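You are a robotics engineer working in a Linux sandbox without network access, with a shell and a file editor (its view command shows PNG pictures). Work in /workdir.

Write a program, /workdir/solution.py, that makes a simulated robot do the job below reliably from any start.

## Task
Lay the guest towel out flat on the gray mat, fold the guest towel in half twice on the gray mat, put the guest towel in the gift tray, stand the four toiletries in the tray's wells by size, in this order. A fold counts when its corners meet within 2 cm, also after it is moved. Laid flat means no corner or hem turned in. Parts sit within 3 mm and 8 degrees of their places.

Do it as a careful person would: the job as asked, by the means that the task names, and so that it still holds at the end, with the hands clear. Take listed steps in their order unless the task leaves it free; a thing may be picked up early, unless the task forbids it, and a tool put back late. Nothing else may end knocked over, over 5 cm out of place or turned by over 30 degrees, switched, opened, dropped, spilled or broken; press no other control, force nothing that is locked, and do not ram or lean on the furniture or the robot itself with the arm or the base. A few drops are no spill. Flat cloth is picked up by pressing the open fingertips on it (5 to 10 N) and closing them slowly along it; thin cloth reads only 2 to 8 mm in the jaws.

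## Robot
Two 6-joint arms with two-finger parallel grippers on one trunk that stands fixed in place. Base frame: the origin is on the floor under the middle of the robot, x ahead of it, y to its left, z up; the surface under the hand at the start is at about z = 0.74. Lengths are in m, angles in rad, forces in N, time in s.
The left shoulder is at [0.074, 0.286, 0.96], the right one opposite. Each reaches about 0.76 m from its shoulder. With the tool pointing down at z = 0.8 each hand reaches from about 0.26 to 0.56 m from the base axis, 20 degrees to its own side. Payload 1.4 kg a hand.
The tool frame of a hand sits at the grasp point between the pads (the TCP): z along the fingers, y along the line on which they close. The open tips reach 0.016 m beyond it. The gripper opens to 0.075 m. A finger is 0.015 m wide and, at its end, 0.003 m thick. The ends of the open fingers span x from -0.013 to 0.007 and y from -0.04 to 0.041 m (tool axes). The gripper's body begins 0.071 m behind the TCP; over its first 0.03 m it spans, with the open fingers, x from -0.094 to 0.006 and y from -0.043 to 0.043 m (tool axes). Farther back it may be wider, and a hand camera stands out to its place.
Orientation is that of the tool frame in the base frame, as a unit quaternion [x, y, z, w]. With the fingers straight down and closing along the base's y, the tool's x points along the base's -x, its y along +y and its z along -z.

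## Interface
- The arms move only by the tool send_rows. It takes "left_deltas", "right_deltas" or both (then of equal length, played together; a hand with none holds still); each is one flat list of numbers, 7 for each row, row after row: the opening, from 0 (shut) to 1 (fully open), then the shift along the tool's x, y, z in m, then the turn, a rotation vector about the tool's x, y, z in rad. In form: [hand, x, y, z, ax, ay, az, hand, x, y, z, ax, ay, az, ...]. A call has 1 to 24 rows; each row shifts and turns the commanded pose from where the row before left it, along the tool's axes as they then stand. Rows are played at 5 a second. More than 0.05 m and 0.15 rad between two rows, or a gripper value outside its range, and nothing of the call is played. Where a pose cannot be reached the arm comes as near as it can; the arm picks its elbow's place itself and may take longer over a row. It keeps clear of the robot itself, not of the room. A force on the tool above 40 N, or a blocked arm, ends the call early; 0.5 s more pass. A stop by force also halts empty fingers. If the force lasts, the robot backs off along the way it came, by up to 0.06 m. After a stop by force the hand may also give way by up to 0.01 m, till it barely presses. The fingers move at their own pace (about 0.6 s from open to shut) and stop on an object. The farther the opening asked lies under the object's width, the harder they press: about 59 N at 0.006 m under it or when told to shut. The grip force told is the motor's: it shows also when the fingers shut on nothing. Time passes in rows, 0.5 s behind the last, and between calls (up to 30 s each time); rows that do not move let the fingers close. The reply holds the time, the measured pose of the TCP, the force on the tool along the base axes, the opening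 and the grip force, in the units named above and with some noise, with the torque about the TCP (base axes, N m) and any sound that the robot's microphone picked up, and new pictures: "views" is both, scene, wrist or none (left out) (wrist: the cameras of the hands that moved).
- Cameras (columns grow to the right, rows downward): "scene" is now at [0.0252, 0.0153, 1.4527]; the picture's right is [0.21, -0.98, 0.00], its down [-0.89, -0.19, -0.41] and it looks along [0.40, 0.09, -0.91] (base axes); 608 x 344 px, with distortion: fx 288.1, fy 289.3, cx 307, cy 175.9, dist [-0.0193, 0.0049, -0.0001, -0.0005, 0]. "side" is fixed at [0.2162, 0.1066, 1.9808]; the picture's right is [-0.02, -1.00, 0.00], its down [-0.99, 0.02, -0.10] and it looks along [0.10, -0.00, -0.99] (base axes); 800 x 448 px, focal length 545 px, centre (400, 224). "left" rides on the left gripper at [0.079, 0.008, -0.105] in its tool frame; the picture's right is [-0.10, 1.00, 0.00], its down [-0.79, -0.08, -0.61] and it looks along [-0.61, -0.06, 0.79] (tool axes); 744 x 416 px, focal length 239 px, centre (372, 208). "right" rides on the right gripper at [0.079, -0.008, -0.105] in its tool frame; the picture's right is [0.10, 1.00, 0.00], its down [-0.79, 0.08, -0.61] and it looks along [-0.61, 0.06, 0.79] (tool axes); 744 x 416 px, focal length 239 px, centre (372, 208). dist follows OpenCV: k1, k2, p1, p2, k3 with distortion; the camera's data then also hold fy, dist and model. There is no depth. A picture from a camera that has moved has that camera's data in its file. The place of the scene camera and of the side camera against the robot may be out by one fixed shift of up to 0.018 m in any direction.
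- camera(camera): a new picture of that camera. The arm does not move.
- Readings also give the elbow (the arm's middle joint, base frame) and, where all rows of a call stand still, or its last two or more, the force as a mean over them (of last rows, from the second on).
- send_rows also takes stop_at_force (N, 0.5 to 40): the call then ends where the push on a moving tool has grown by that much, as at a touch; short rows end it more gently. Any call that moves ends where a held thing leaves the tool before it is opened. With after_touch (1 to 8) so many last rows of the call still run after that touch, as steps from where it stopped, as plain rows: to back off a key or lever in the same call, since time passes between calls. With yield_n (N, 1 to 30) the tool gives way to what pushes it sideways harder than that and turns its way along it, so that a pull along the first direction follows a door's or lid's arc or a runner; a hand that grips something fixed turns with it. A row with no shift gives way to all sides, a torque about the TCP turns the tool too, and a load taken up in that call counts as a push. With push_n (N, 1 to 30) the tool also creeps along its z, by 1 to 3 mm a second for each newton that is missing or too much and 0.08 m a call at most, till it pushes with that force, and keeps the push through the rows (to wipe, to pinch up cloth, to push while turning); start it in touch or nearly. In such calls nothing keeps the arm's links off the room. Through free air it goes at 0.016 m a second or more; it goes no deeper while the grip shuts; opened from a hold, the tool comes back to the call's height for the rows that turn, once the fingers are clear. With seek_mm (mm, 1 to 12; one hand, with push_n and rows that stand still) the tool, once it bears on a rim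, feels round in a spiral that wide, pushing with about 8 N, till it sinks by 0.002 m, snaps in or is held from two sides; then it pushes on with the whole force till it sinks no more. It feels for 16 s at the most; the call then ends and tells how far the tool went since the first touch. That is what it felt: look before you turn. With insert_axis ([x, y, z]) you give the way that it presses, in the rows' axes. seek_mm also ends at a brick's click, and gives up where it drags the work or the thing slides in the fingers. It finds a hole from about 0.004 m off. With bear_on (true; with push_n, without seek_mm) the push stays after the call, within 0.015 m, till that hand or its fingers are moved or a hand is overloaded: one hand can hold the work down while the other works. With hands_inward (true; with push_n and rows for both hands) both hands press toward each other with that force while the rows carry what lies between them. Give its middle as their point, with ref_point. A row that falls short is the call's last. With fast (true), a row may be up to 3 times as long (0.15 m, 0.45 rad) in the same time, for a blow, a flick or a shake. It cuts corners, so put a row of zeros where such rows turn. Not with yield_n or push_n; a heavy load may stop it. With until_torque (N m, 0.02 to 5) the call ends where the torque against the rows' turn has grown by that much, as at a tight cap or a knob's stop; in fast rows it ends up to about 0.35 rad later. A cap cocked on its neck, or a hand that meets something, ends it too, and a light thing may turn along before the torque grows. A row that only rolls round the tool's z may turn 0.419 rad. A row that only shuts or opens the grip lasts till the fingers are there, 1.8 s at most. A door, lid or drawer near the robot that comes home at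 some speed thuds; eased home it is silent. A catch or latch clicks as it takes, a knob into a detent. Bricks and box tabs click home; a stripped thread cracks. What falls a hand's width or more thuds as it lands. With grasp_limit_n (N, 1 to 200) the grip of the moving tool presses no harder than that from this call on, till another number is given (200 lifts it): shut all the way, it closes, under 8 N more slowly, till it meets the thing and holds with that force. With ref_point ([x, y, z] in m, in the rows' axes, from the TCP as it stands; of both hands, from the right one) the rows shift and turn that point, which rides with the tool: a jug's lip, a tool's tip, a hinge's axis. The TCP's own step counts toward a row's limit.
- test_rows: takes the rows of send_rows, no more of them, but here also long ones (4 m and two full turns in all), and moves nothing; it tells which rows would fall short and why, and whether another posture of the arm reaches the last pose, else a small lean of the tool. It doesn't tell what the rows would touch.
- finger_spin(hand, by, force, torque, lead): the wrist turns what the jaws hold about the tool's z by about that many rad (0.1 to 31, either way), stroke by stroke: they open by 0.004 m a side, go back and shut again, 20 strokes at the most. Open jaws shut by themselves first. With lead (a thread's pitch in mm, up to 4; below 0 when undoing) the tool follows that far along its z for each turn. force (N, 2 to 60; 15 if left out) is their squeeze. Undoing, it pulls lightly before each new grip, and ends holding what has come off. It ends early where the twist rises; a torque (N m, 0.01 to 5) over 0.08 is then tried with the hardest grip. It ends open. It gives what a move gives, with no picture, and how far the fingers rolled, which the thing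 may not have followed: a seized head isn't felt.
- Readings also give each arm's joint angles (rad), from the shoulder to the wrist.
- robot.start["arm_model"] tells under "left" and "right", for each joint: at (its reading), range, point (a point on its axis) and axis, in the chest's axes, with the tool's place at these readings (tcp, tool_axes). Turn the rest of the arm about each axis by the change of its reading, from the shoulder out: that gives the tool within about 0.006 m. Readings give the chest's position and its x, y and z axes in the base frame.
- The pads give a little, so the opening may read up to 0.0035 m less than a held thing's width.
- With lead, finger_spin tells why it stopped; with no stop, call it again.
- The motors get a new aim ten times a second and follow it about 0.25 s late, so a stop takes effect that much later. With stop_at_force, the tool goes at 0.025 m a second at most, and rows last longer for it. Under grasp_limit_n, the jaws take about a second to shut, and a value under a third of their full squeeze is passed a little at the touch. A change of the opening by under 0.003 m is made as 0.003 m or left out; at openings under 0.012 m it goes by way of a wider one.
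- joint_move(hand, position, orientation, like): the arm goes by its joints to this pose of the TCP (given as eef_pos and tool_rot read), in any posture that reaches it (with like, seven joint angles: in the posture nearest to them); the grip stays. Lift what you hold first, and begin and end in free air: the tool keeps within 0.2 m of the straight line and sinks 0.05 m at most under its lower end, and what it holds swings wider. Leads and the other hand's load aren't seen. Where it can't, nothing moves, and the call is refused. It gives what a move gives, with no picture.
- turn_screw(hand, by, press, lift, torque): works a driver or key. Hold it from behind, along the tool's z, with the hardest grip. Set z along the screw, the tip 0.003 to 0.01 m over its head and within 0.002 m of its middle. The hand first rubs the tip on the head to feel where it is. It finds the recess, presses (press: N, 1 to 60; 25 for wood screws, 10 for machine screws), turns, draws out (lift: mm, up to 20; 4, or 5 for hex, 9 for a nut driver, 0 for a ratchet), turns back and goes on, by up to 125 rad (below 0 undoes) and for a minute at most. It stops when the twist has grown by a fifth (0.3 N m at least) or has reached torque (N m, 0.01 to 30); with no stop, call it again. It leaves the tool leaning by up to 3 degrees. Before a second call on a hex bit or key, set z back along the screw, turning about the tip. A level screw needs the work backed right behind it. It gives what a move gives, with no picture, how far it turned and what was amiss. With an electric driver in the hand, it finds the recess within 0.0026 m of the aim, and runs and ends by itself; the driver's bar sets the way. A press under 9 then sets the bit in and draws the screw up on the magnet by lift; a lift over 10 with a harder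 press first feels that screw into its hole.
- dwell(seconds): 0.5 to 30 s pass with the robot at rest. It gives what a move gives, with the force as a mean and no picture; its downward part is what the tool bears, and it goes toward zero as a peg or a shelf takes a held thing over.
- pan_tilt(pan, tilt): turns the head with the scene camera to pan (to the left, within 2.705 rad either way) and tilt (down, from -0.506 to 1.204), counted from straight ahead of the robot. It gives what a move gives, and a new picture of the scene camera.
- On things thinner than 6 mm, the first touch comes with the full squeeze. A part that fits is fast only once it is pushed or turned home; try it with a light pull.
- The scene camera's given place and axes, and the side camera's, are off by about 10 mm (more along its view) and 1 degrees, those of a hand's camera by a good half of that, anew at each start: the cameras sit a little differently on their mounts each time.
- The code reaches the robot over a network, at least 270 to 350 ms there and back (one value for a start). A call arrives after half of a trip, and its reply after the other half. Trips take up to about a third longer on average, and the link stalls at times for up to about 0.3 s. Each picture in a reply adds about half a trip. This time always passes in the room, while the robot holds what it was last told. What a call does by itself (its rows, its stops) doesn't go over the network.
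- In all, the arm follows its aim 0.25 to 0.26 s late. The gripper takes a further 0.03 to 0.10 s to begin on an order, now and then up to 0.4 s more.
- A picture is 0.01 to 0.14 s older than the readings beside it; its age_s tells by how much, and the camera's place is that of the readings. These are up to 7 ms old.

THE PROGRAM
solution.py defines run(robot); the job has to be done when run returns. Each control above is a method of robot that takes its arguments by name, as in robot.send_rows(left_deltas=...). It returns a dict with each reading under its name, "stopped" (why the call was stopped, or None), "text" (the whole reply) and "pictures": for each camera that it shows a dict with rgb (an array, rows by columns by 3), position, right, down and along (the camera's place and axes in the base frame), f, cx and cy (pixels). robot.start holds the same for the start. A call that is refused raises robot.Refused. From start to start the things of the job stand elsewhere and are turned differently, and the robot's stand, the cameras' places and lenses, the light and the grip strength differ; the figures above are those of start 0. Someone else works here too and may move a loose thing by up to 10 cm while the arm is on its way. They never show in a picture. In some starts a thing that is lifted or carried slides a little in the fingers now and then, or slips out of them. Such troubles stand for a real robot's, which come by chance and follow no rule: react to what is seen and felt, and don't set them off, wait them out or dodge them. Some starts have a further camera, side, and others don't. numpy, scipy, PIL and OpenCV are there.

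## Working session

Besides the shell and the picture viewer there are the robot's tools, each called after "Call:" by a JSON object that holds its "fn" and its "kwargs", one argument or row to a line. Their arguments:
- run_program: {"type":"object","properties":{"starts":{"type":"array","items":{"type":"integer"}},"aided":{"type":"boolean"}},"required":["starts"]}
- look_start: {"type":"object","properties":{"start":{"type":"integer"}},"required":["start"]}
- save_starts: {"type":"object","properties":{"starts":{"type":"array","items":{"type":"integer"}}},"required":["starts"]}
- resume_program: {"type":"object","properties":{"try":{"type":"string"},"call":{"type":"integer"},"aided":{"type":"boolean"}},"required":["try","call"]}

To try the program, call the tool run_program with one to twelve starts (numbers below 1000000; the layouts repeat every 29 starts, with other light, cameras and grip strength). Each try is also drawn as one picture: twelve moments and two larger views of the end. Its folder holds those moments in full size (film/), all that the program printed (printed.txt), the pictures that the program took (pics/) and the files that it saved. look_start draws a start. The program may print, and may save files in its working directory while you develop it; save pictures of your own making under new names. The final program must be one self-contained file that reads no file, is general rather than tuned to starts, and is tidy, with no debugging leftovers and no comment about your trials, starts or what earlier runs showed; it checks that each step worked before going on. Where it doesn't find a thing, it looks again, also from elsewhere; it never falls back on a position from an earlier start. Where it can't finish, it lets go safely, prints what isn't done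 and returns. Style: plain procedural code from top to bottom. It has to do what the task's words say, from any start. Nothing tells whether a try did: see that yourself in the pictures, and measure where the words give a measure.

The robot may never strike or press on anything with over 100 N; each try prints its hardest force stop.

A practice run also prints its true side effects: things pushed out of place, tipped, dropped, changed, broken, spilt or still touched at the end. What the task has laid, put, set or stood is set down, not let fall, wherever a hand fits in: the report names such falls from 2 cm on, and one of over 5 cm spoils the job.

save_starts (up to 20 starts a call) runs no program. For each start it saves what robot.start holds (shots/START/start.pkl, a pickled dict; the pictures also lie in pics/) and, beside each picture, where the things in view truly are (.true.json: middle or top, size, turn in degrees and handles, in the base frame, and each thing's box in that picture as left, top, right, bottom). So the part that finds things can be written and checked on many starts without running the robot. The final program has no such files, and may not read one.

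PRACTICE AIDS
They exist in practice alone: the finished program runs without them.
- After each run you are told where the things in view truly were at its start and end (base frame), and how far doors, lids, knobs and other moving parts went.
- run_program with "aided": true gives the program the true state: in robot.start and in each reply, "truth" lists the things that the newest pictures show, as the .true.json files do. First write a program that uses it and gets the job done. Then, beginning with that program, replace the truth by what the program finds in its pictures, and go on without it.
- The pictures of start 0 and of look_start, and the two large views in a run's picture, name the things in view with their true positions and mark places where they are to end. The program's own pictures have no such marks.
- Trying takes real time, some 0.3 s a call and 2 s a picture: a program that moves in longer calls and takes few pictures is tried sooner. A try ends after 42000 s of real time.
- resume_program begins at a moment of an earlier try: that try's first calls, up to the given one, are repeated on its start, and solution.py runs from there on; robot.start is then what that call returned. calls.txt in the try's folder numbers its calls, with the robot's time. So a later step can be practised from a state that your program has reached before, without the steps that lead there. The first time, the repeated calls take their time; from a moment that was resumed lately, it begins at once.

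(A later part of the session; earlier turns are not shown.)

```bash
cd /workdir; cat src/i_fold.py src/f_hand.py
```

```text
# ---------------------------------------------------------------- folding

POISE, MEET, FOUR_LAYERS = 0.028, 0.0185, 0.0125
STRIP_HALF, PACKET_HALF = np.array([0.185, 0.062]), np.array([0.101, 0.07])


def turned_over(grip, corner, outward, inset, flap):
    """The grip as it lays its edge, turned over, on a corner that lies below; so much cloth unrolls from the fingers."""
    end = landing(corner - outward * inset, -grip["inward"], -grip["side"], flap, grip["layers"], MAT_TOP + LAYER * grip["layers"])
    return {**end, "corner": corner, "outward": outward, "tilt": grip["tilt"], "jaw": grip["jaw"] + 0.015}


def follow_edge(hand, end):
    """Shift an edge's place with the hem below it, as the slanted hand's camera has just seen that."""
    corner = edge_near(seen(hand), end["corner"], -end["inward"], end["outward"], MAT_TOP + 0.003)
    log("edge", end["corner"], corner, fingertip(hand))
    tw("hover")
    if corner is not None:
        end.update(spot=end["spot"] + corner - end["corner"], corner=corner)


def follow_corner(hand, end, limit):
    """Shift an edge's place with the corner below it, as the hand's camera has just seen that."""
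    level = end["floor"] + 0.5 * (end["floor"] - MAT_TOP) - 0.002
    corner = corner_near(seen(hand), end["corner"], -end["inward"], end["outward"], level)
    log("far", hand, end["corner"], corner, (fingertip(hand)[:2] - (end["corner"] if corner is None else corner)) @ end["inward"], fingertip(hand)[2] - MAT_TOP)
    if corner is not None and length(corner - end["corner"]) < limit:
        end.update(spot=end["spot"] + corner - end["corner"], corner=corner)


def follow_hem(ends, hands, limit, gap):
    """Let these hands follow their corners, and keep the two places a gap apart, so that the held hem isn't stretched."""
    for hand in hands:
        follow_corner(hand, ends[hand], limit)
    apart = ends["left"]["spot"] - ends["right"]["spot"]
    log("gap", length(apart) - gap)
    for hand, end in ends.items():
        end["spot"] = end["spot"] - SIDE[hand] * unit(apart) * (length(apart) - gap) / 2
    tw("hover")


def lay_on(ends, gap):
    """Line the held hem up with the corners below while the layers still slide on each other, then set it straight down."""
    follow_hem(ends, HANDS, 0.05, gap)
    for hand, end in ends.items():
        fit_turn(hand, end)
    for stop in ((0.034, 0.042, 0.3), (0.006, 0.058, 0.1)):
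        if not carry({h: [hover(end, *stop)] * 3 for h, end in ends.items()}, 0.015, "wrist"):
            return False
        follow_hem(ends, HANDS, 0.018, gap)
    move({h: [clamp_step(end, 0.0, UP * POISE, 3)] for h, end in ends.items()})
    for k in range(3):
        goals = {h: clamp_step(end, 0.0, UP * POISE)[:2] for h, end in ends.items()}
        off = {h: goal for h, goal in goals.items() if not k or length(goal[0] - measured(h)[0]) > 0.003}
        if not off or not correct(off, "wrist"):
            break
        follow_hem(ends, off, 0.018, gap)
    set_down(ends, POISE, 0.035)
    return True


def first_fold(rim):
    """Lift the near hem, which draws the far one within reach, and lay it on that."""
    near_left, near_right, _, _ = corners_of(rim)
    along = unit(near_left - near_right)
    ahead, grips, ends = -left_of(along), {}, {}

    def track_of(grip):
        return [hover(grip, *stop) for stop in ((0.0, 0.03, 0.3), (-0.02, 0.15, 0.2), (0.0, 0.11, 0.0), (0.04, 0.075, -0.3))]
    for hand, corner in (("right", near_right), ("left", near_left)):
        grips[hand] = clamp(corner - SIDE[hand] * along * INSET, ahead, -1, play=0.15)
        steady_tilt(hand, grips[hand], track_of)
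    if not take(grips, rim):
        return False
    gap = length(fingertip("left") - fingertip("right")) - 0.006
    if not carry({h: track_of(grip) + track_of(grip)[-1:] for h, grip in grips.items()}, 0.025, "wrist"):
        return False
    for hand, grip in grips.items():
        outward, flap = SIDE[hand] * along, 0.029 + 0.009 * ramp(grip_width(hand), 0.0025, 0.0029)
        ends[hand] = turned_over(grip, grip["spot"] + ahead * 0.135 + outward * INSET, outward, INSET + SIDE[hand] * 0.003, flap)
    return lay_on(ends, gap)


def slant_for(hand, end, height, slope, most, jaw):
    """The largest cant with which a hand can set an edge down and slip out from under it, and what it then lacks in reach or room."""
    cants = np.arange(most, 0.25, -0.05)
    tip, (yaw, _, tilt) = hover(end, 0.0, height, 0.0)
    axes = grip_axes(np.column_stack([np.full(len(cants), yaw), end["side"] * cants, np.full(len(cants), tilt)]))
    lack = sum(shortfall(hand, tip + at(-end["inward"], slope) * out, axes, jaw) for out in np.linspace(0, way_out(end, slope), 5))
    return cants[lack.argmin()], lack.min()


def second_fold(rim):
    """Lay the strip's left end on its right one. The fingers roll over with it, so that its two layers stay together."""
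    near_moves, _, stays, moves = corners_of(rim)
    along = unit(stays - moves)
    grip = clamp(moves + unit(near_moves - moves) * 0.027, along, -1, 0.05, 2, play=0.15)
    radius, high = (length(stays - moves) - 0.09) / 2, LONG / 2 - 0.045

    def track_of(grip):
        arc = ((0.7, 0.4), (1.1, 0.2), (1.5, 0.0), (1.85, -0.2), (2.15, -0.35))
        return [hover(grip, 0.012, 0.035, 0.5)] + [hover(grip, radius * (1 - np.cos(a)), high * np.sin(a), cant) for a, cant in arc]
    steady_tilt("left", grip, track_of)
    track = track_of(grip)
    if not take({"left": grip}, rim, 5.5) or not carry({"left": track + track[-1:]}, 0.025, "wrist"):
        return False
    end = turned_over(grip, stays, left_of(along), 0.036, 0.049)
    follow_corner("left", end, 0.08)
    end["turn"] = grip["turn"] * [1, 1, 0]
    cant = slant_for("left", end, 0.016, 0.15, 0.95, 0.028)[0]
    if not carry({"left": [hover(end, 0.025, 0.075, 0.45)] * 2}, 0.015, "wrist"):
        return False
    follow_corner("left", end, 0.03)
    if not carry({"left": [hover(end, 0.004, 0.045, cant)] * 2}, 0.015, "wrist"):
        return False
    follow_edge("left", end)
    cant = slant_for("left", end, 0.016, 0.15, cant, 0.028)[0]
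    move({"left": [air_step("left", *hover(end, 0.0, 0.027, cant), rows=3)]})
    for k in range(3):
        goal = air_step("left", *hover(end, 0.0, 0.027, cant))[:2]
        if k and length(goal[0] - measured("left")[0]) < 0.003 or not correct({"left": goal}, "wrist"):
            break
        follow_edge("left", end)
    tw("held2")
    slip_out("left", end, 0.011, 0.15, 0.012)
    return True


# ---------------------------------------------------------------- carrying the folded towel

def packet_grip(make, pose, half, side, floor):
    """A grip on the folded towel's open end; its frame's x runs to that end, and the corners lie to the left."""
    grip = make(from_frame(half - [0, 0.035], pose), -ray(pose[2]), side, 0.06, 4, play=0.1, floor=floor)
    if floor > MAT_TOP:
        grip["jaw"] = grip["depth"] + 0.008
    return {**grip, "pose": pose, "hang": 2 * half[0] - grip["depth"] - 0.01, "cant": 0.75}


def laying_packet(end):
    """The track that brushes the hanging packet down, and slants the fingers so that they can slip out."""
    hang, cant = end["hang"], end["cant"]
    return laying(end, hang, 0.01)[:2] + [hover(end, hang - 0.07, hang - 0.05, 0.7 * cant), hover(end, 0.0, 0.03, cant)]


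def strain(hand, grip):
    """What a grip on all layers costs a hand: it holds them best upright, within easy reach."""
    out = grip["spot"] - arm_base(hand)
    return fit_turn(hand, grip) + 3 * abs(grip["turn"][1]) + 3 * max(length(out) - 0.42, 0) + 0.1 * abs(wrap(grip["yaw"] - heading(out)))


def landing_strain(hand, end):
    """Choose the hand's tilt and cant for laying the packet down and the slope at which it leaves; tells what they cost."""
    options = []
    for tilt in (0.0, 0.12, -0.12, 0.25, -0.25):
        for slope in (0.45, 0.75, 1.1):
            cant, lack = slant_for(hand, {**end, "turn": (end["yaw"], tilt, 0.0)}, 0.02, slope, end["cant"], 0.036)
            options.append((4 * abs(tilt) + 6 * max(0.72 - cant, 0) + 0.6 * (slope - 0.45) + 10 * (lack > 0) + lack, tilt, cant, slope))
    cost, tilt, cant, slope = min(options)
    end.update(turn=np.array([end["yaw"], tilt, 0.0]), cant=cant, slope=slope)
    if cost < 12:
        cost += max(eased(hand, tip, wish, 0.008)[1] for tip, wish in laying_packet(end))
    return cost + 2 * max(length(end["spot"] - arm_base(hand)) - 0.42, 0)


def landings(half, goals, floor):
    """For each hand and each side of its jaws, the cheapest way to lay the packet down at one of the goals."""
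    found = []
    for hand in HANDS:
        for side in (1, -1):
            ends = [packet_grip(landing, goal, half, side, floor) for goal in goals]
            costs = [landing_strain(hand, end) for end in ends]
            found.append((min(costs) + 0.8 * (side < 0), hand, ends[np.argmin(costs)]))
    log("landings", [(round(float(c), 2), h, e["side"], round(float(e["cant"]), 2), round(float(e["pose"][2]), 2)) for c, h, e in found])
    return sorted(found, key=lambda option: option[0])


def plan_carry(pose, half, options):
    """The cheapest way from a pose to one of the landings: its cost, the hand, and the two grips."""
    plans = []
    for cost, hand, end in options:
        grip = packet_grip(clamp, pose, half, end["side"], ground(pose[:2]))
        plans.append((cost + strain(hand, grip), hand, grip, end))
    return min(plans, key=lambda plan: plan[0])


def tray_poses(half):
    """The two ways in which the folded towel can lie in the tray's compartment, with the spare length at its open end.

    They allow for the way it hangs aslant from a grip near its corners."""
    middle = from_frame(COMPARTMENT, state["tray"])
    lead = np.array([0.004 - np.clip(0.107 - half[0], 0, 0.015), -0.011])
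    return [np.append(from_frame(lead, np.append(middle, lie)), lie + 0.05) for lie in state["tray"][2] + np.array([0.5, -0.5]) * np.pi]


def handy_pose(pose, half, options):
    """A pose on the mat, near this one, from which the folded towel goes best to one of the landings, and what that costs."""
    found = [(np.inf, pose)]
    for turned in -np.array([0.5, 0.65, 0.8, 1.0, 1.15]) * np.pi:
        goals = [np.append(spot, state["place"][2] + turned) for spot in from_frame(plan_grid(0.03, (0.08, -0.16), (0.21, 0.15)).reshape(-1, 2), state["place"])]
        edges = np.array([from_frame(box_points([*-half, 0], [*half, 0], (5, 5, 1))[:, :2], goal) for goal in goals])
        free = (room_around(edges).min(1) > 0.035) & (box_distance(in_frame(edges, state["mat"]), MAT).max(1) < -0.01)
        for cost, hand, end in options[:2]:
            grips = [packet_grip(clamp, goal, half, end["side"], MAT_TOP) for goal in np.array(goals)[free]]
            prices = [3 * max(abs(length(grip["spot"] - arm_base(hand)) - 0.355) - 0.045, 0) + 3 * max(0.3 - grip["spot"][0], 0)
                      + length(grip["pose"][:2] - pose[:2]) + 0.1 * abs(wrap(grip["pose"][2] - pose[2])) for grip in grips]
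            found += [(cost + prices[k] + strain(hand, grips[k]), grips[k]["pose"]) for k in np.argsort(prices)[:12:3]]
    log("handy", min(found, key=lambda option: option[0]))
    return min(found, key=lambda option: option[0])[::-1]


def follow_tray(end):
    """Shift a landing in the tray with the tray, if the head's picture shows that it has been moved."""
    before, tray = state["tray"], tray_near(without_load(look("scene")))
    log("tray now", None if tray is None else tray - before)
    if tray is not None and 0.015 < length(tray[:2] - before[:2]) < 0.13 and abs(wrap(tray[2] - before[2])) < 0.5:
        note_tray(tray)
        turned = wrap(tray[2] - before[2])
        end.update(spot=from_frame(in_frame(end["spot"], before), tray), inward=ray(heading(end["inward"]) + turned), turn=end["turn"] + [turned, 0, 0])


def carry_packet(hand, grip, end):
    """Hang the folded towel up by its gripped end, and lay it down as the end grip tells; returns whether it got there.

    It isn't taken to the tray when a layer has left the jaws."""
    tw("nipped")
    hang, (top, wish) = end["hang"], laying_packet(end)[0]
    passed = np.linspace(grip["spot"] + grip["inward"] * 0.8 * hang, top[:2], 20)
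    under = [solid[3] for solid in state["solids"].values() if box_distance(in_frame(passed, solid[0]), solid[1]).min() < 0.13]
    high = max(max(under + [MAT_TOP]) + hang + 0.04, top[2])
    stops = (0.005, 0.04, 0.6), (0.25 * hang, 0.7 * hang, 0.4), (0.7 * hang, hang + 0.02, 0.2), (0.8 * hang, high - grip["floor"], 0.0)
    if not carry({hand: [hover(grip, *stop) for stop in stops]}, 0.03):
        return False
    log("hanging", grip_width(hand))
    if end["floor"] > MAT_TOP and not holding(hand, FOUR_LAYERS):
        return False
    first, places = aimed_angles(hand), sweep(hand, aimed_tip(hand), at(top, high), 4)
    if not carry({hand: [(place, first + (unwound(hand, top, wish) - first) * k / 4) for k, place in enumerate(places)]}, 0.04):
        return False
    if end["floor"] > MAT_TOP:
        follow_tray(end)
    track = laying_packet(end)
    if not carry({hand: track[:1] * 4}, 0.03, DEV_BOTH):
        return False
    tw("over4")
    if not carry({hand: track}, 0.022):
        return False
    settle({hand: air_step(hand, *track[-1])[:2]}, 0.004, 1)
    state["whole"], state["open"] = holding(hand, FOUR_LAYERS), heading(-end["inward"])
    slip_out(hand, end, 0.013, end["slope"], 0.02)
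    return True


# ---------------------------------------------------------------- room for the hands

PLATE_EDGE, PLATE_TOP, PLATE_HALF = 0.16, 0.875, 0.45
SAFE, ROLL = 0.875, 1.95
EASES = np.stack(np.meshgrid([0, 0.12, -0.12, 0.25, -0.25, 0.45, -0.45, 0.7, -0.7], np.arange(-18, 19) * 0.08,
                             np.arange(-18, 19) * 0.08), -1).reshape(-1, 3)


def grip_axes(angles):
    """Tool axes from yaw, cant (the fingers lean along their closing line) and tilt (they lean toward the yaw)."""
    return Rotation.from_euler("ZXY", np.asarray(angles, float) * [1, 1, -1] + [0, 0, np.pi]).as_matrix()


def grip_angles(R):
    yaw, cant, rest = Rotation.from_matrix(R).as_euler("ZXY")
    return np.array([yaw, cant, wrap(np.pi - rest)])


def box_points(low, high, count):
    grid = np.stack(np.meshgrid(*[np.linspace(a, b, n) for a, b, n in zip(low, high, count)], indexing="ij"), -1)
    return grid[((grid == low) | (grid == high)).any(-1)]


def hand_points(hand, jaw):
    """Points on the fingers, the gripper's body, the camera and the wrist, in the tool frame."""
    along = np.linspace(0.15, 1, 6)[:, None, None]
    base = box_points([-0.06, 0, -0.06], [0.013, 0.026, -0.06], (4, 2, 1))
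    tip = np.column_stack([np.interp(base[:, 0], [-0.06, 0.013], [-0.007, 0.007]), base[:, 1] / 8, np.full(len(base), TIP)])
    finger = np.vstack([(tip + along * (base - tip)).reshape(-1, 3), [-0.09, 0.028, -0.06]]) + [0, jaw / 2, 0]
    camera = box_points([-0.012, -0.012, -0.018], [0.018, 0.012, 0.012], (2, 2, 2)) @ turn([0, 0.66, 0])
    camera = np.vstack([camera, np.outer([0.3, 0.6], [-0.09, 0, 0.02])]) + [0.088, 0.009 * SIDE[hand], -0.116]
    ring = at(ray(np.arange(8) * np.pi / 4) * 0.04, 0.0) + WRIST * [1, 1, 0]
    return np.vstack([finger, finger * [1, -1, 1], box_points([-0.097, -0.046, -0.105], [0.009, 0.046, -0.069], (5, 5, 2)),
                      camera, ring - UP * 0.13, ring - UP * 0.17, ring - UP * 0.21])


def clearance(points, without=()):
    """How far points are from the table, the robot's plate and all that stands on the table."""
    x, z = points[..., 0], points[..., 2]
    gap = np.minimum(z - MAT_TOP, np.maximum(x - PLATE_EDGE, np.maximum(z - PLATE_TOP, np.abs(points[..., 1]) - PLATE_HALF)))
    for name, (pose, half, rounding, top) in state["solids"].items():
        low = z < top + 0.02
        if name not in without and low.any():
            beside = box_distance(in_frame(points[low], pose), half) - rounding - state["berth"] * (rounding > 0)
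            gap[low] = np.minimum(gap[low], np.maximum(beside, z[low] - top))
    return gap


def shortfall(hand, tips, axes, jaw=0.0, without=()):
    """By how much fingertip poses miss the arm's reach or the room that the hand needs; zero where they don't."""
    places = tips - axes[..., 2] * TIP
    lack = np.maximum(1 - reach_margin(hand, places, axes) / 0.09, 0)
    tried = np.argsort(lack, kind="stable")[:np.clip((lack == 0).sum(), 12, 300)]
    points = hand_points(hand, jaw)
    room = clearance(places[tried, None] + points @ axes[tried].transpose(0, 2, 1), without)
    lack += 20
    lack[tried] += np.maximum(np.minimum(0.007, (TIP - points[:, 2]) * 0.1) - room, 0).max(-1) / 0.003 - 20
    return np.where(lack < 1e-9, 0.0, lack)


def cheapest(options, cost, lack_of):
    """The cheapest option that lacks nothing, and its cost; failing that, the nearest one, at a cost above 10."""
    best = None, np.inf
    for part in filter(len, np.split(np.argsort(cost), [1, 40, 300, 1200, 4000])):
        lack = lack_of(options[part])
        price = np.where(lack > 0, 10 + lack + 0.1 * cost[part], cost[part])
        if price.min() < best[1]:
            best = options[part[price.argmin()]], price.min()
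        if best[1] < 10:
            break
    return best


def eased(hand, tip, wish, jaw=0.0, without=()):
    """The angles nearest to the wished ones that reach and room allow at a fingertip place, and their cost."""
    yaw = bearing(hand, tip) + np.clip(wrap(wish[0] - bearing(hand, tip)), -ROLL, ROLL)
    options = np.array([yaw, wish[1], wish[2]]) + EASES
    cost = length(EASES * [1.2, 0.45, 1]) + 5 * (np.abs(options[:, 1]) > 1.45)
    return cheapest(options, cost, lambda angles: shortfall(hand, tip, grip_axes(angles), jaw, without))


def tip_step(tip, R, jaw=None, rows=1):
    return step(np.asarray(tip) - R[:, 2] * TIP, R, jaw, rows)


def air_step(hand, tip, wish, jaw=None, rows=1):
    angles = eased(hand, tip, wish, state["jaw"][hand] if jaw is None else jaw)[0]
    return tip_step(tip, grip_axes(angles), jaw, rows)


def aimed_tip(hand):
    p, R = state["aim"][hand]
    return p + R[:, 2] * TIP


def unwound(hand, tip, angles):
    """The angles with the yaw as the wrist has to turn to it."""
    return np.array([bearing(hand, tip) + wrap(angles[0] - bearing(hand, tip)), angles[1], angles[2]])


def aimed_angles(hand):
    return unwound(hand, aimed_tip(hand), grip_angles(state["aim"][hand][1]))


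def sweep(hand, start, end, count):
    """Evenly spaced places from one to another that keep round the arm's own base."""
    run = np.linspace(0, 1, count + 1)
    turned, out = (a + (b - a) * run for a, b in zip(*[(bearing(hand, p), length(p[:2] - arm_base(hand))) for p in (start, end)]))
    return at(arm_base(hand) + ray(turned) * out[:, None], start[2] + (end[2] - start[2]) * run)


def way(hand, tip, wish, jaw=None):
    """A path over everything on the table to a fingertip place."""
    start, first, last = aimed_tip(hand), aimed_angles(hand), unwound(hand, tip, wish)
    near = length(tip[:2] - start[:2]) < 0.04 and abs(last[0] - first[0]) < 0.3
    places = sweep(hand, *(at(p, max(p[2], 0 if near else SAFE)) for p in (start, tip)), 4)
    path = [air_step(hand, place, first + (last - first) * k / 4, jaw if k == 4 else None) for k, place in enumerate(places)]
    return path + [air_step(hand, tip, wish, jaw)]


def travel(goals, jaw=None, views=None):
    """Take hands to their goals (fingertip place and wished angles) by way of a safe height."""
    rest = [step(rows=3 if views else 1)]
    there = move({h: way(h, np.asarray(tip, float), wish, jaw) + rest for h, (tip, wish) in goals.items()}, 0.09, views)
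    for hand in goals:
        (p, R), (sent_p, sent_R) = reading(hand), state["sent"][hand]
        if length(p - sent_p) > 0.014 or length(turn_vector(R @ sent_R.T)) > 0.05:
            state["sent"][hand], state["aim"][hand] = (p, R), measured(hand)
    return there


def park(hands):
    """Take hands out of the way and of the head's view: together, and where that fails, one after the other."""
    for group in [hands] + [[hand] for hand in hands] * 2:
        away = [h for h in group if length(state["aim"][h][0] - PARK[h][0]) > 0.03]
        if away:
            travel({h: (PARK[h][0] - UP * TIP, grip_angles(PARK[h][1])) for h in away}, JAW)


def peek_pose(hand, eye, target):
    """The fingertip place and angles with which a hand's camera shows a target from a place, and their cost."""
    eye = at(eye, max(eye[2], (PLATE_TOP + 0.05) * (eye[0] < PLATE_EDGE + 0.06)))
    angles = np.stack(np.meshgrid(bearing(hand, eye) + np.linspace(-1.9, 1.9, 27), np.linspace(-0.9, 0.9, 7),
                                  np.linspace(-0.6, 1.0, 17)), -1).reshape(-1, 3)
    axes = grip_axes(angles)
    sight = (target - eye) @ axes
    tips = eye - axes @ [0.079, 0.008 * SIDE[hand], -0.105 - TIP]
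    ahead, aside = np.arctan2(-sight[:, 0], sight[:, 2]), np.abs(sight[:, 1] / length(sight))
    cost = 8 * np.maximum(np.abs(ahead - 0.5) - 0.28, 0) + 2 * aside ** 2 + 8 * ramp(ahead, 0.3, 0.45) * np.maximum(aside - 0.08, 0)
    cost += np.abs(angles - aimed_angles(hand) * [1, 0, 0]) @ [0.1, 0.5, 0.2]
    cost += 20 * (tips[:, 2] - np.abs(axes[:, 2, 1]) * JAW / 2 < target[2] + 0.028)
    best, price = cheapest(np.arange(len(cost)), cost, lambda k: shortfall(hand, tips[k], axes[k], JAW))
    return (tips[best], angles[best]), price
```

```bash
cd /workdir; sed -n 1,330p src/h_cloth.py
```

```text
# ---------------------------------------------------------------- gripping cloth

DEPTH, INSET, LAYER = 0.026, 0.02, 0.0036
DICE = np.random.default_rng(0)
TURNS = np.stack(np.meshgrid(np.linspace(-1, 1, 9), np.arange(-18, 19) * 0.05, [0, 0.2, 0.45]), -1).reshape(-1, 3)


def clamp(edge_at, inward, side, depth=DEPTH, layers=1, play=0.3, floor=MAT_TOP):
    """A grip on an edge: one fingertip pins the cloth, on this side of the yaw, and the other scoops the edge up."""
    rise = LAYER * layers
    return dict(spot=edge_at + inward * depth, inward=inward, side=side, depth=depth, layers=layers, rise=rise, floor=floor,
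                yaw=heading(inward) - side * np.pi / 2, tilt=0.0, play=play, kind="clamp", jaw=min(depth + 0.01 + 0.6 * rise, JAW))


def landing(edge_at, inward, side, depth=DEPTH, layers=1, floor=MAT_TOP, play=0.3):
    """A grip as it sets its edge down: only the pinning fingertip touches."""
    return {**clamp(edge_at, inward, side, depth, layers, play, floor), "kind": "landing"}


def nip(outer, inward, side, jaw, floor):
    """A grip on all four layers from above: both fingertips draw them up into a ridge."""
    return {**clamp(outer, inward, side, jaw / 2, 4, 0.1, floor), "kind": "nip", "jaw": jaw}


def clamp_pose(grip, jaw, yaw, tilt, lean):
    """The fingertips' middle and the hand's angles when a grip has closed to this opening."""
    jaw = jaw * (grip["kind"] != "nip")
    cant = {"clamp": np.arcsin(grip["rise"] / max(jaw, 0.008 + 1.1 * grip["rise"])), "landing": -0.12, "nip": 0.0}[grip["kind"]] - lean
    place = grip["spot"] - grip["side"] * left_of(ray(yaw)) * jaw * np.cos(cant)[..., None] / 2
    height = grip["floor"] + grip["rise"] - jaw * np.sin(cant) / 2 + 0.005 * np.abs(np.sin(tilt))
    return at(place, height), np.stack([yaw, grip["side"] * cant, tilt], -1)


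def clamp_step(grip, jaw, shift, rows=1):
    tip, angles = clamp_pose(grip, max(jaw, 0.004 + grip["rise"]), *grip["turn"])
    return tip_step(tip + shift, grip_axes(angles), jaw, rows)


def fit_turn(hand, grip):
    """Choose the yaw, tilt and lean that reach and room allow for a grip; returns their cost."""
    def lack_of(turns):
        lack = 0.0
        for jaw in (grip["jaw"], 0.004 + grip["rise"]):
            tip, angles = clamp_pose(grip, jaw, *turns.T)
            axes = grip_axes(angles)
            pressed = tip - axes[..., 2] * TIP - UP * 0.006
            lack = lack + shortfall(hand, tip, axes, jaw) + np.maximum(0.5 - reach_margin(hand, pressed, axes) / 0.09, 0)
        return lack
    allowed = ((TURNS[:, 2] == 0) | (grip["kind"] == "landing")) & (np.abs(TURNS[:, 1]) < (0.31 if grip["layers"] > 2 else 1))
    changes = TURNS[allowed] * [grip["play"], 1, 1] - [0, grip["tilt"], 0]
    options = changes + [grip["yaw"], grip["tilt"], 0]
    grip["turn"], cost = cheapest(options, length(changes * [2, 1, 0.8]), lack_of)
    return cost


def holding(hand, least=0.0008):
    return state["jaw"][hand] == 0 and grip_width(hand) > least


def press(hand, force, rows, highest):
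    """Let the fingertips sink till they bear on what is under them, which is hardly higher than this."""
    down = {"insert_axis": (-state["aim"][hand][1][2]).tolist()} if abs(aimed_angles(hand)[2]) > 0.15 else {}
    for _ in range(3):
        move({hand: [step(rows=rows)]}, push_n=force, **down)
        if fingertip(hand)[2] < highest:
            break
    for _ in range(4):
        if state["reply"][hand + "_ft_force"][2] < 5:
            move({hand: [step(state["aim"][hand][0] - UP * 0.003), step(rows=2)]})


def lift_off(hand):
    move({hand: [step(state["aim"][hand][0] + UP * 0.02, rows=2), air_step(hand, aimed_tip(hand) + UP * 0.07, aimed_angles(hand), rows=2)]})


def slide(spot, shift, spin=0.0):
    """Press on the cloth with the open fingertips and push it along, turning it about them; returns whether they got there."""
    options, level = [], ground(spot) + 0.004
    for hand in HANDS:
        wish = np.array([(bearing(hand, spot) + bearing(hand, spot + shift) - spin) / 2, 0.0, 0.0])
        angles, cost = eased(hand, at(spot, level), wish, JAW)
        last, more = eased(hand, at(spot + shift, level), angles + [spin, 0, 0], JAW)
        options.append((cost + more + 3 * (abs(angles[1]) + abs(last[1])) + length(spot - arm_base(hand)), hand, angles, last))
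    cost, hand, angles, last = min(options, key=lambda option: option[0])
    log("slide", hand, round(cost, 2), spot, shift, spin, angles, last)
    park([other for other in HANDS if other != hand])
    if cost > 16 or not travel({hand: (at(spot, level + 0.055), angles)}, JAW):
        return False
    move({hand: [tip_step(at(spot, level + 0.03), grip_axes(angles), rows=3)]})
    press(hand, 6.5, 12, level + 0.018)
    log("pressed", fingertip(hand)[2] - level)
    there = move({hand: [tip_step(aimed_tip(hand) + at(shift, 0.0), grip_axes(last)), step(rows=2)]}, 0.012, push_n=6.5)
    lift_off(hand)
    return there


def take(grips, rim, squeeze=200):
    """Grip the cloth where it lies as the rim tells, scooping deeper with each try; returns whether the hands hold it."""
    park([h for h in HANDS if h not in grips and not holding(h)])
    for least in (0.0022, 0.0016, 0.0012):
        if max(fit_turn(h, grip) for h, grip in grips.items()) > 14:
            return False
        poses = {h: clamp_pose(grip, grip["jaw"], *grip["turn"]) for h, grip in grips.items()}
        if not travel({h: (tip + UP * 0.06, angles) for h, (tip, angles) in poses.items()}, JAW, "wrist"):
            return False
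        shifts, over, closing = {}, {}, {}
        for hand, grip in grips.items():
            stack = grip["floor"] + grip["rise"] - ground(grip["spot"])
            shifts[hand] = drift(seen(hand), rim, grip["spot"], 0.06 + 4 * stack, grip["floor"] + grip["rise"])
            log("drift", hand, shifts[hand], grip["turn"], grip["spot"])
            if shifts[hand] is None or fit_turn(hand, {**grip, "spot": grip["spot"] + shifts[hand]}) > 16:
                return False
            over[hand] = clamp_step(grip, grip["jaw"], at(shifts[hand], 0.007 + 0.65 * stack), 3)
        if not move({h: [leg] for h, leg in over.items()}):
            return False
        settle({h: leg[:2] for h, leg in over.items()}, 0.002, 2)
        for hand, grip in grips.items():
            level = grip["floor"] + grip["rise"]
            press(hand, 6.5, 8 + int((level - ground(grip["spot"])) / 0.004), level + 0.02)
            tip, angles = poses[hand]
            log("down", hand, fingertip(hand) - tip - at(shifts[hand], 0.0), grip_angles(measured(hand)[1]), state["reply"][hand + "_ft_force"])
            out = tip[:2] - arm_base(hand)
            ease = 0.001 - 0.002 * ramp(length(out), 0.22, 0.32) + 0.0015 * (state["reply"][hand + "_ft_force"][2] > 18)
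            sunk = aimed_tip(hand) - tip + at(-0.008 * ray(angles[0]) * np.sin(angles[2]), ease)
            give = UP * 0.0025 * (grip["layers"] > 2 and length(out) < 0.38) * np.sin(angles[0] - heading(out)) ** 2
            closing[hand] = [clamp_step(grip, jaw, sunk + give * ramp(-jaw, -0.05, -0.024))
                             for jaw in np.arange(grip["jaw"], 0.0085 + grip["rise"], -0.004)]
            closing[hand] += [clamp_step(grip, 0.0, sunk + give + UP * 0.0003 * k) for k in range(4)]
        if grip["kind"] == "nip":
            move({hand: [step(jaw=0.026, rows=8)]}, push_n=8.0, grasp_limit_n=200)
            move({hand: [step(jaw=0.0, rows=3), step(rows=3)]}, views=DEV_VIEWS, grasp_limit_n=squeeze)
        else:
            for part, limit in ((slice(-4), 200), (slice(-4, None), squeeze)):
                move({h: legs[part] for h, legs in closing.items()}, grasp_limit_n=limit)
                if grip["layers"] > 2 and "force" in (state["reply"]["stopped"] or ""):
                    if grip_width(hand) < 0.034:
                        break
                    lift_off(hand)
                    return False
        for hand, grip in grips.items():
            if state["jaw"][hand] > 0 or state["reply"][hand + "_finger_force"] < min(25, 0.6 * squeeze):
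                move({hand: [step(jaw=0.0), step(rows=2)]}, grasp_limit_n=squeeze)
                log("squeeze", state["reply"][hand + "_finger_force"])
            log("closed", hand, fingertip(hand) - clamp_pose(grip, 0.004 + grip["rise"], *grip["turn"])[0] - at(shifts[hand], 0.0), grip_width(hand), state["reply"][hand + "_ft_force"])
            if holding(hand, least):
                grip["spot"] = grip["spot"] + shifts[hand]
            else:
                move({hand: [step(jaw=grip["jaw"], rows=4)]})
                grip["rise"] += 0.0018
        grips = {h: grip for h, grip in grips.items() if not holding(h)}
        if not grips:
            return True
    return False


def carry(tracks, speed=0.035, views=None):
    """Lead gripping hands along their tracks (fingertip place and wished angles); returns whether they still hold."""
    paths, before = {h: [] for h in tracks}, {h: (aimed_tip(h), aimed_angles(h)) for h in tracks}
    for stops in zip(*tracks.values()):
        after = {h: (tip, unwound(h, tip, wish)) for h, (tip, wish) in zip(tracks, stops)}
        count = 1 + int(max(length(after[h][0] - before[h][0]) for h in tracks) / (2.01 * speed + 0.02))
        for hand in tracks:
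            paths[hand] += [air_step(hand, *(a + (b - a) * k / count for a, b in zip(before[hand], after[hand])))
                            for k in range(1, count + 1)]
        before = after
    return move(paths, speed, views) and all(holding(h) for h in tracks)


def hover(grip, back, height, cant):
    """A track's stop over a grip's place, so far toward the cloth's body, with the fingers leaning that way."""
    yaw, tilt, lean = grip["turn"]
    return at(grip["spot"] + grip["inward"] * back, grip["floor"] + height), (yaw, grip["side"] * (cant - 1.5 * lean), tilt)


def laying(grip, hang, drag):
    """The track that brushes hanging cloth down, so that it lies flat behind its edge when that has come to a grip's place."""
    stops = [(hang + drag + 0.01, hang + 0.04, 0.15), (hang + drag - 0.025, hang, 0.25),
             (hang + drag - 0.08, hang - 0.045, 0.3), (0.025, 0.028 + grip["rise"], 0.3)]
    return [hover(grip, *stop) for stop in stops]


def steady_tilt(hand, grip, track_of):
    """Give a grip the tilt that also serves the track that goes with it; returns what the two cost."""
    fit_turn(hand, grip)
    grip["tilt"] = grip["turn"][1]
    for tip, (yaw, cant, _) in track_of(grip):
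        grip["tilt"] = eased(hand, tip, (yaw, cant, grip["tilt"]), 0.008)[0][2]
    cost = fit_turn(hand, grip)
    return cost + 0.5 * abs(grip["turn"][1]) + max(eased(hand, tip, wish, 0.008)[1] for tip, wish in track_of(grip))


def poise(grips, height=0.012):
    """Bring the held edges to rest so high over their places, in the posture in which they are set down."""
    over = {h: clamp_step(grip, 0.0, UP * height, 2) for h, grip in grips.items()}
    move({h: [leg] for h, leg in over.items()})
    settle({h: leg[:2] for h, leg in over.items()})


def set_down(grips, height=0.012, brush=0.0):
    """From their poise: pin the held edges, let them unroll, brush over them so far, and lift the hands off."""
    paths = {}
    for hand, grip in grips.items():
        (aim_p, aim_R), (p, R, _, _) = state["aim"][hand], clamp_step(grip, 0.0, UP * height)
        log("set", hand, measured(hand)[0] - p, grip["spot"], grip["turn"])
        off, twist = aim_p - p + UP * (0.001 * max(state["reply"][hand + "_ft_force"][2] - 18, 0) - 0.002), aim_R @ R.T
        legs = [clamp_step(grip, 0.0, off, 4)]
        legs += [clamp_step(grip, jaw, off) for jaw in np.linspace(0.008 + grip["rise"], grip["jaw"], 8)]
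        legs += [clamp_step(grip, grip["jaw"], off + UP * z, 2) for z in (0.0, 0.024)]
        tip, angles = clamp_pose(grip, grip["jaw"], *grip["turn"])
        tip = tip + off - at(grip["inward"] * brush, 0.0)
        paths[hand] = [step(p, twist @ R, jaw, rows) for p, R, jaw, rows in legs]
        paths[hand] += [air_step(hand, tip + UP * z, angles, grip["jaw"], rows)
                        for z, rows in ((0.024, 1 + int(brush / 0.01)), (0.04, 2), (0.07, 2))]
    move(paths)


def way_out(end, slope):
    """How far fingers that rise at a slope have to go back till the edge that they held has slid off."""
    return (end["depth"] + 0.028) / np.hypot(1, slope)


def slip_out(hand, end, drop, slope, widen):
    """Lower the slanted fingers so far, raise the upper one, and draw them out from under the edge that they hold."""
    p, R = state["aim"][hand]
    log("slip", fingertip(hand) - at(end["spot"], end["floor"]), grip_angles(measured(hand)[1]), grip_width(hand))
    jaw = max(grip_width(hand) + widen, 0.028)
    loose = p - UP * drop + R[:, 1] * np.sign(R[2, 1]) * (jaw - grip_width(hand)) / 2
    move({hand: [step(p - UP * drop, rows=3), step(loose, jaw=jaw, rows=3), step(rows=2)]}, views=DEV_VIEWS)
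    tw("opened")
    p = loose + at(-end["inward"], slope) * way_out(end, slope)
    move({hand: [step(p, rows=9), air_step(hand, p + R[:, 2] * TIP + UP * 0.05, aimed_angles(hand) * [1, 0.5, 1], jaw + 0.02, 3)]})


def stroke(hand, start, end, height):
    """Draw the trailing fingertips from one place to another, just above the cloth, which pushes humps out of it."""
    lying = landing(end, unit(start - end), 1 if np.cos(heading(end - start) + np.pi / 2 - bearing(hand, end)) > 0 else -1, 0.0)
    lying["turn"] = np.array([lying["yaw"], 0.0, 0.0])
    run = length(start - end)
    if travel({hand: hover(lying, run, height + 0.035, 0.3)}, 0.008):
        over = air_step(hand, *hover(lying, run, height + 0.008, 0.3), rows=3)
        move({hand: [over]})
        settle({hand: over[:2]})
        move({hand: [air_step(hand, *hover(lying, back, height, 0.3), rows=2) for back in np.linspace(run, 0, 5)]})
        log("stroked", fingertip(hand)[2] - MAT_TOP)
        move({hand: [air_step(hand, *hover(lying, 0.0, height + 0.05, 0.15))]})


def open_hands(hands):
    for hand in hands:
        if min(state["jaw"][hand], grip_width(hand)) < 0.033:
            move({hand: [air_step(hand, aimed_tip(hand) + UP * z, aimed_angles(hand), 0.045, 4) for z in (0.007, 0.06)]})


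def let_go():
    """Trail whatever cloth the hands hold down onto the mat, and open them."""
    held = [h for h in HANDS if holding(h) and aimed_tip(h)[2] > 0.82]
    open_hands([h for h in HANDS if h not in held])
    if held:
        park([h for h in HANDS if h not in held])
        first = {"left": 0.15 if len(held) > 1 else -0.03, "right": -0.15 if len(held) > 1 else -0.08}
        carry({h: [(at(from_frame(stop, state["place"]), z), aimed_angles(h) * [1, 0, 0])
                   for stop, z in (([0.14, first[h]], 0.95), ([0.02, SIDE[h] * 0.15], 0.77))] for h in held})
        open_hands(held)


# ---------------------------------------------------------------- laying the towel flat

def room_around(points):
    """How far these places on the mat are from all that stands on it."""
    return np.min([box_distance(in_frame(points, pose), half) - rounding for pose, half, rounding, _ in state["solids"].values()], 0)


def stays_up(rim, shifts):
    """Whether the towel's middle keeps clear of the mat's near edge, where the table ends, if all of it is shifted so far."""
    return in_frame(rim.mean(0) + shifts, state["mat"])[..., 0] > 0.05 - MAT[0]


def work_place():
    """Where the flat towel lies best for both hands: the middle of its near hem, and the heading across it."""
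    mat, options = state["mat"], []
    near, edges = max(0.014 - MAT[0], 0.255 - mat[0]), box_points([0, -LONG / 2, 0], [SHORT, LONG / 2, 0], (9, 9, 1))[:, :2]
    places = np.array([np.append(from_frame([near, v], mat), mat[2]) for v in np.arange(-0.15, MAT[1] - LONG / 2 - 0.02, 0.01)])
    rooms = np.array([room_around(from_frame(edges, place)).min() for place in places])
    for k in np.nonzero(rooms >= min(0.025, rooms.max()))[0][:8]:
        place = places[k]
        grip = clamp(from_frame([0.0, INSET - LONG / 2], place), ray(place[2]), -1)
        far = turned_over(grip, from_frame([SHORT / 2 + 0.022, -LONG / 2], place), -left_of(ray(mat[2])), INSET + 0.01, DEPTH)
        cost = fit_turn("right", grip) + fit_turn("right", far)
        cost += fit_turn("left", clamp(from_frame([0.09, -LONG / 2], place), left_of(ray(mat[2])), 1, 0.035, 2, 0.15))
        options.append(cost - 8 * min(rooms[k], 0.045) + 2 * place[1])
    log("place", np.round(options, 2))
    return places[rooms >= min(0.025, rooms.max())][np.argmin(options)]


def depths(rim, cell=0.015):
    """Places on the cloth, and how far within its rim they lie."""
    spots = plan_grid(cell, rim.min(0), rim.max(0)).reshape(-1, 2)
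    depth = within(rim, spots)
    return spots[depth > 0], depth[depth > 0]


def fetch(rim):
    """Take the towel by a ridge in its middle, lift it clear of everything and hold it over the work place."""
    spots, depth = depths(rim)
    walls, options = clearance(at(spots, FLOOR + 0.009)), []
    unfit = 2 * (walls < 0.009) * (0.04 - walls) - np.minimum(depth, 0.035) + 0.1 * length(spots - rim.mean(0))
    for spot in spots[np.argsort(unfit)[:6]]:
        for hand in HANDS:
            for inward in ray(bearing(hand, spot) + np.array([0.5, 0.25, 0.75]) * np.pi):
                grip = nip(spot - inward * 0.025, inward, 1, 0.05, ground(spot))
                options.append((fit_turn(hand, grip) + length(spot - arm_base(hand)) + DICE.random(), hand, grip))
    _, hand, grip = min(options, key=lambda option: option[0])
    log("fetch", hand, grip["spot"])
    if take({hand: grip}, rim) and grip_width(hand) < 0.024:
        top, yaw = from_frame([0.14, -0.06], state["place"]), aimed_angles(hand)[0]
        stops = (grip["spot"], 0.08), (grip["spot"], 0.25), (0.8 * grip["spot"] + 0.2 * top, 0.38), (top, 0.38)
        carry({hand: [(at(xy, MAT_TOP + z), (yaw, 0.0, 3.2 * max(z - 0.11, 0))) for xy, z in stops]}, 0.03)


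def corner_clamp(tip, onward, side, inset=INSET, depth=DEPTH):
    """A grip on the hem that runs on from a tip, or on the one that runs back from it."""
    along = tip["on"] if onward else tip["back"]
    grip = clamp(tip["at"] + along * inset, left_of(along) * (1 if onward else -1), side, depth, play=0.45)
    return {**grip, "inset": inset, "corner": tip["at"], "onward": onward}


def free_corner(rim, shown, place, pull, chance):
    """A grip for the left hand on what looks most like a free corner; chance varies the choice.
```

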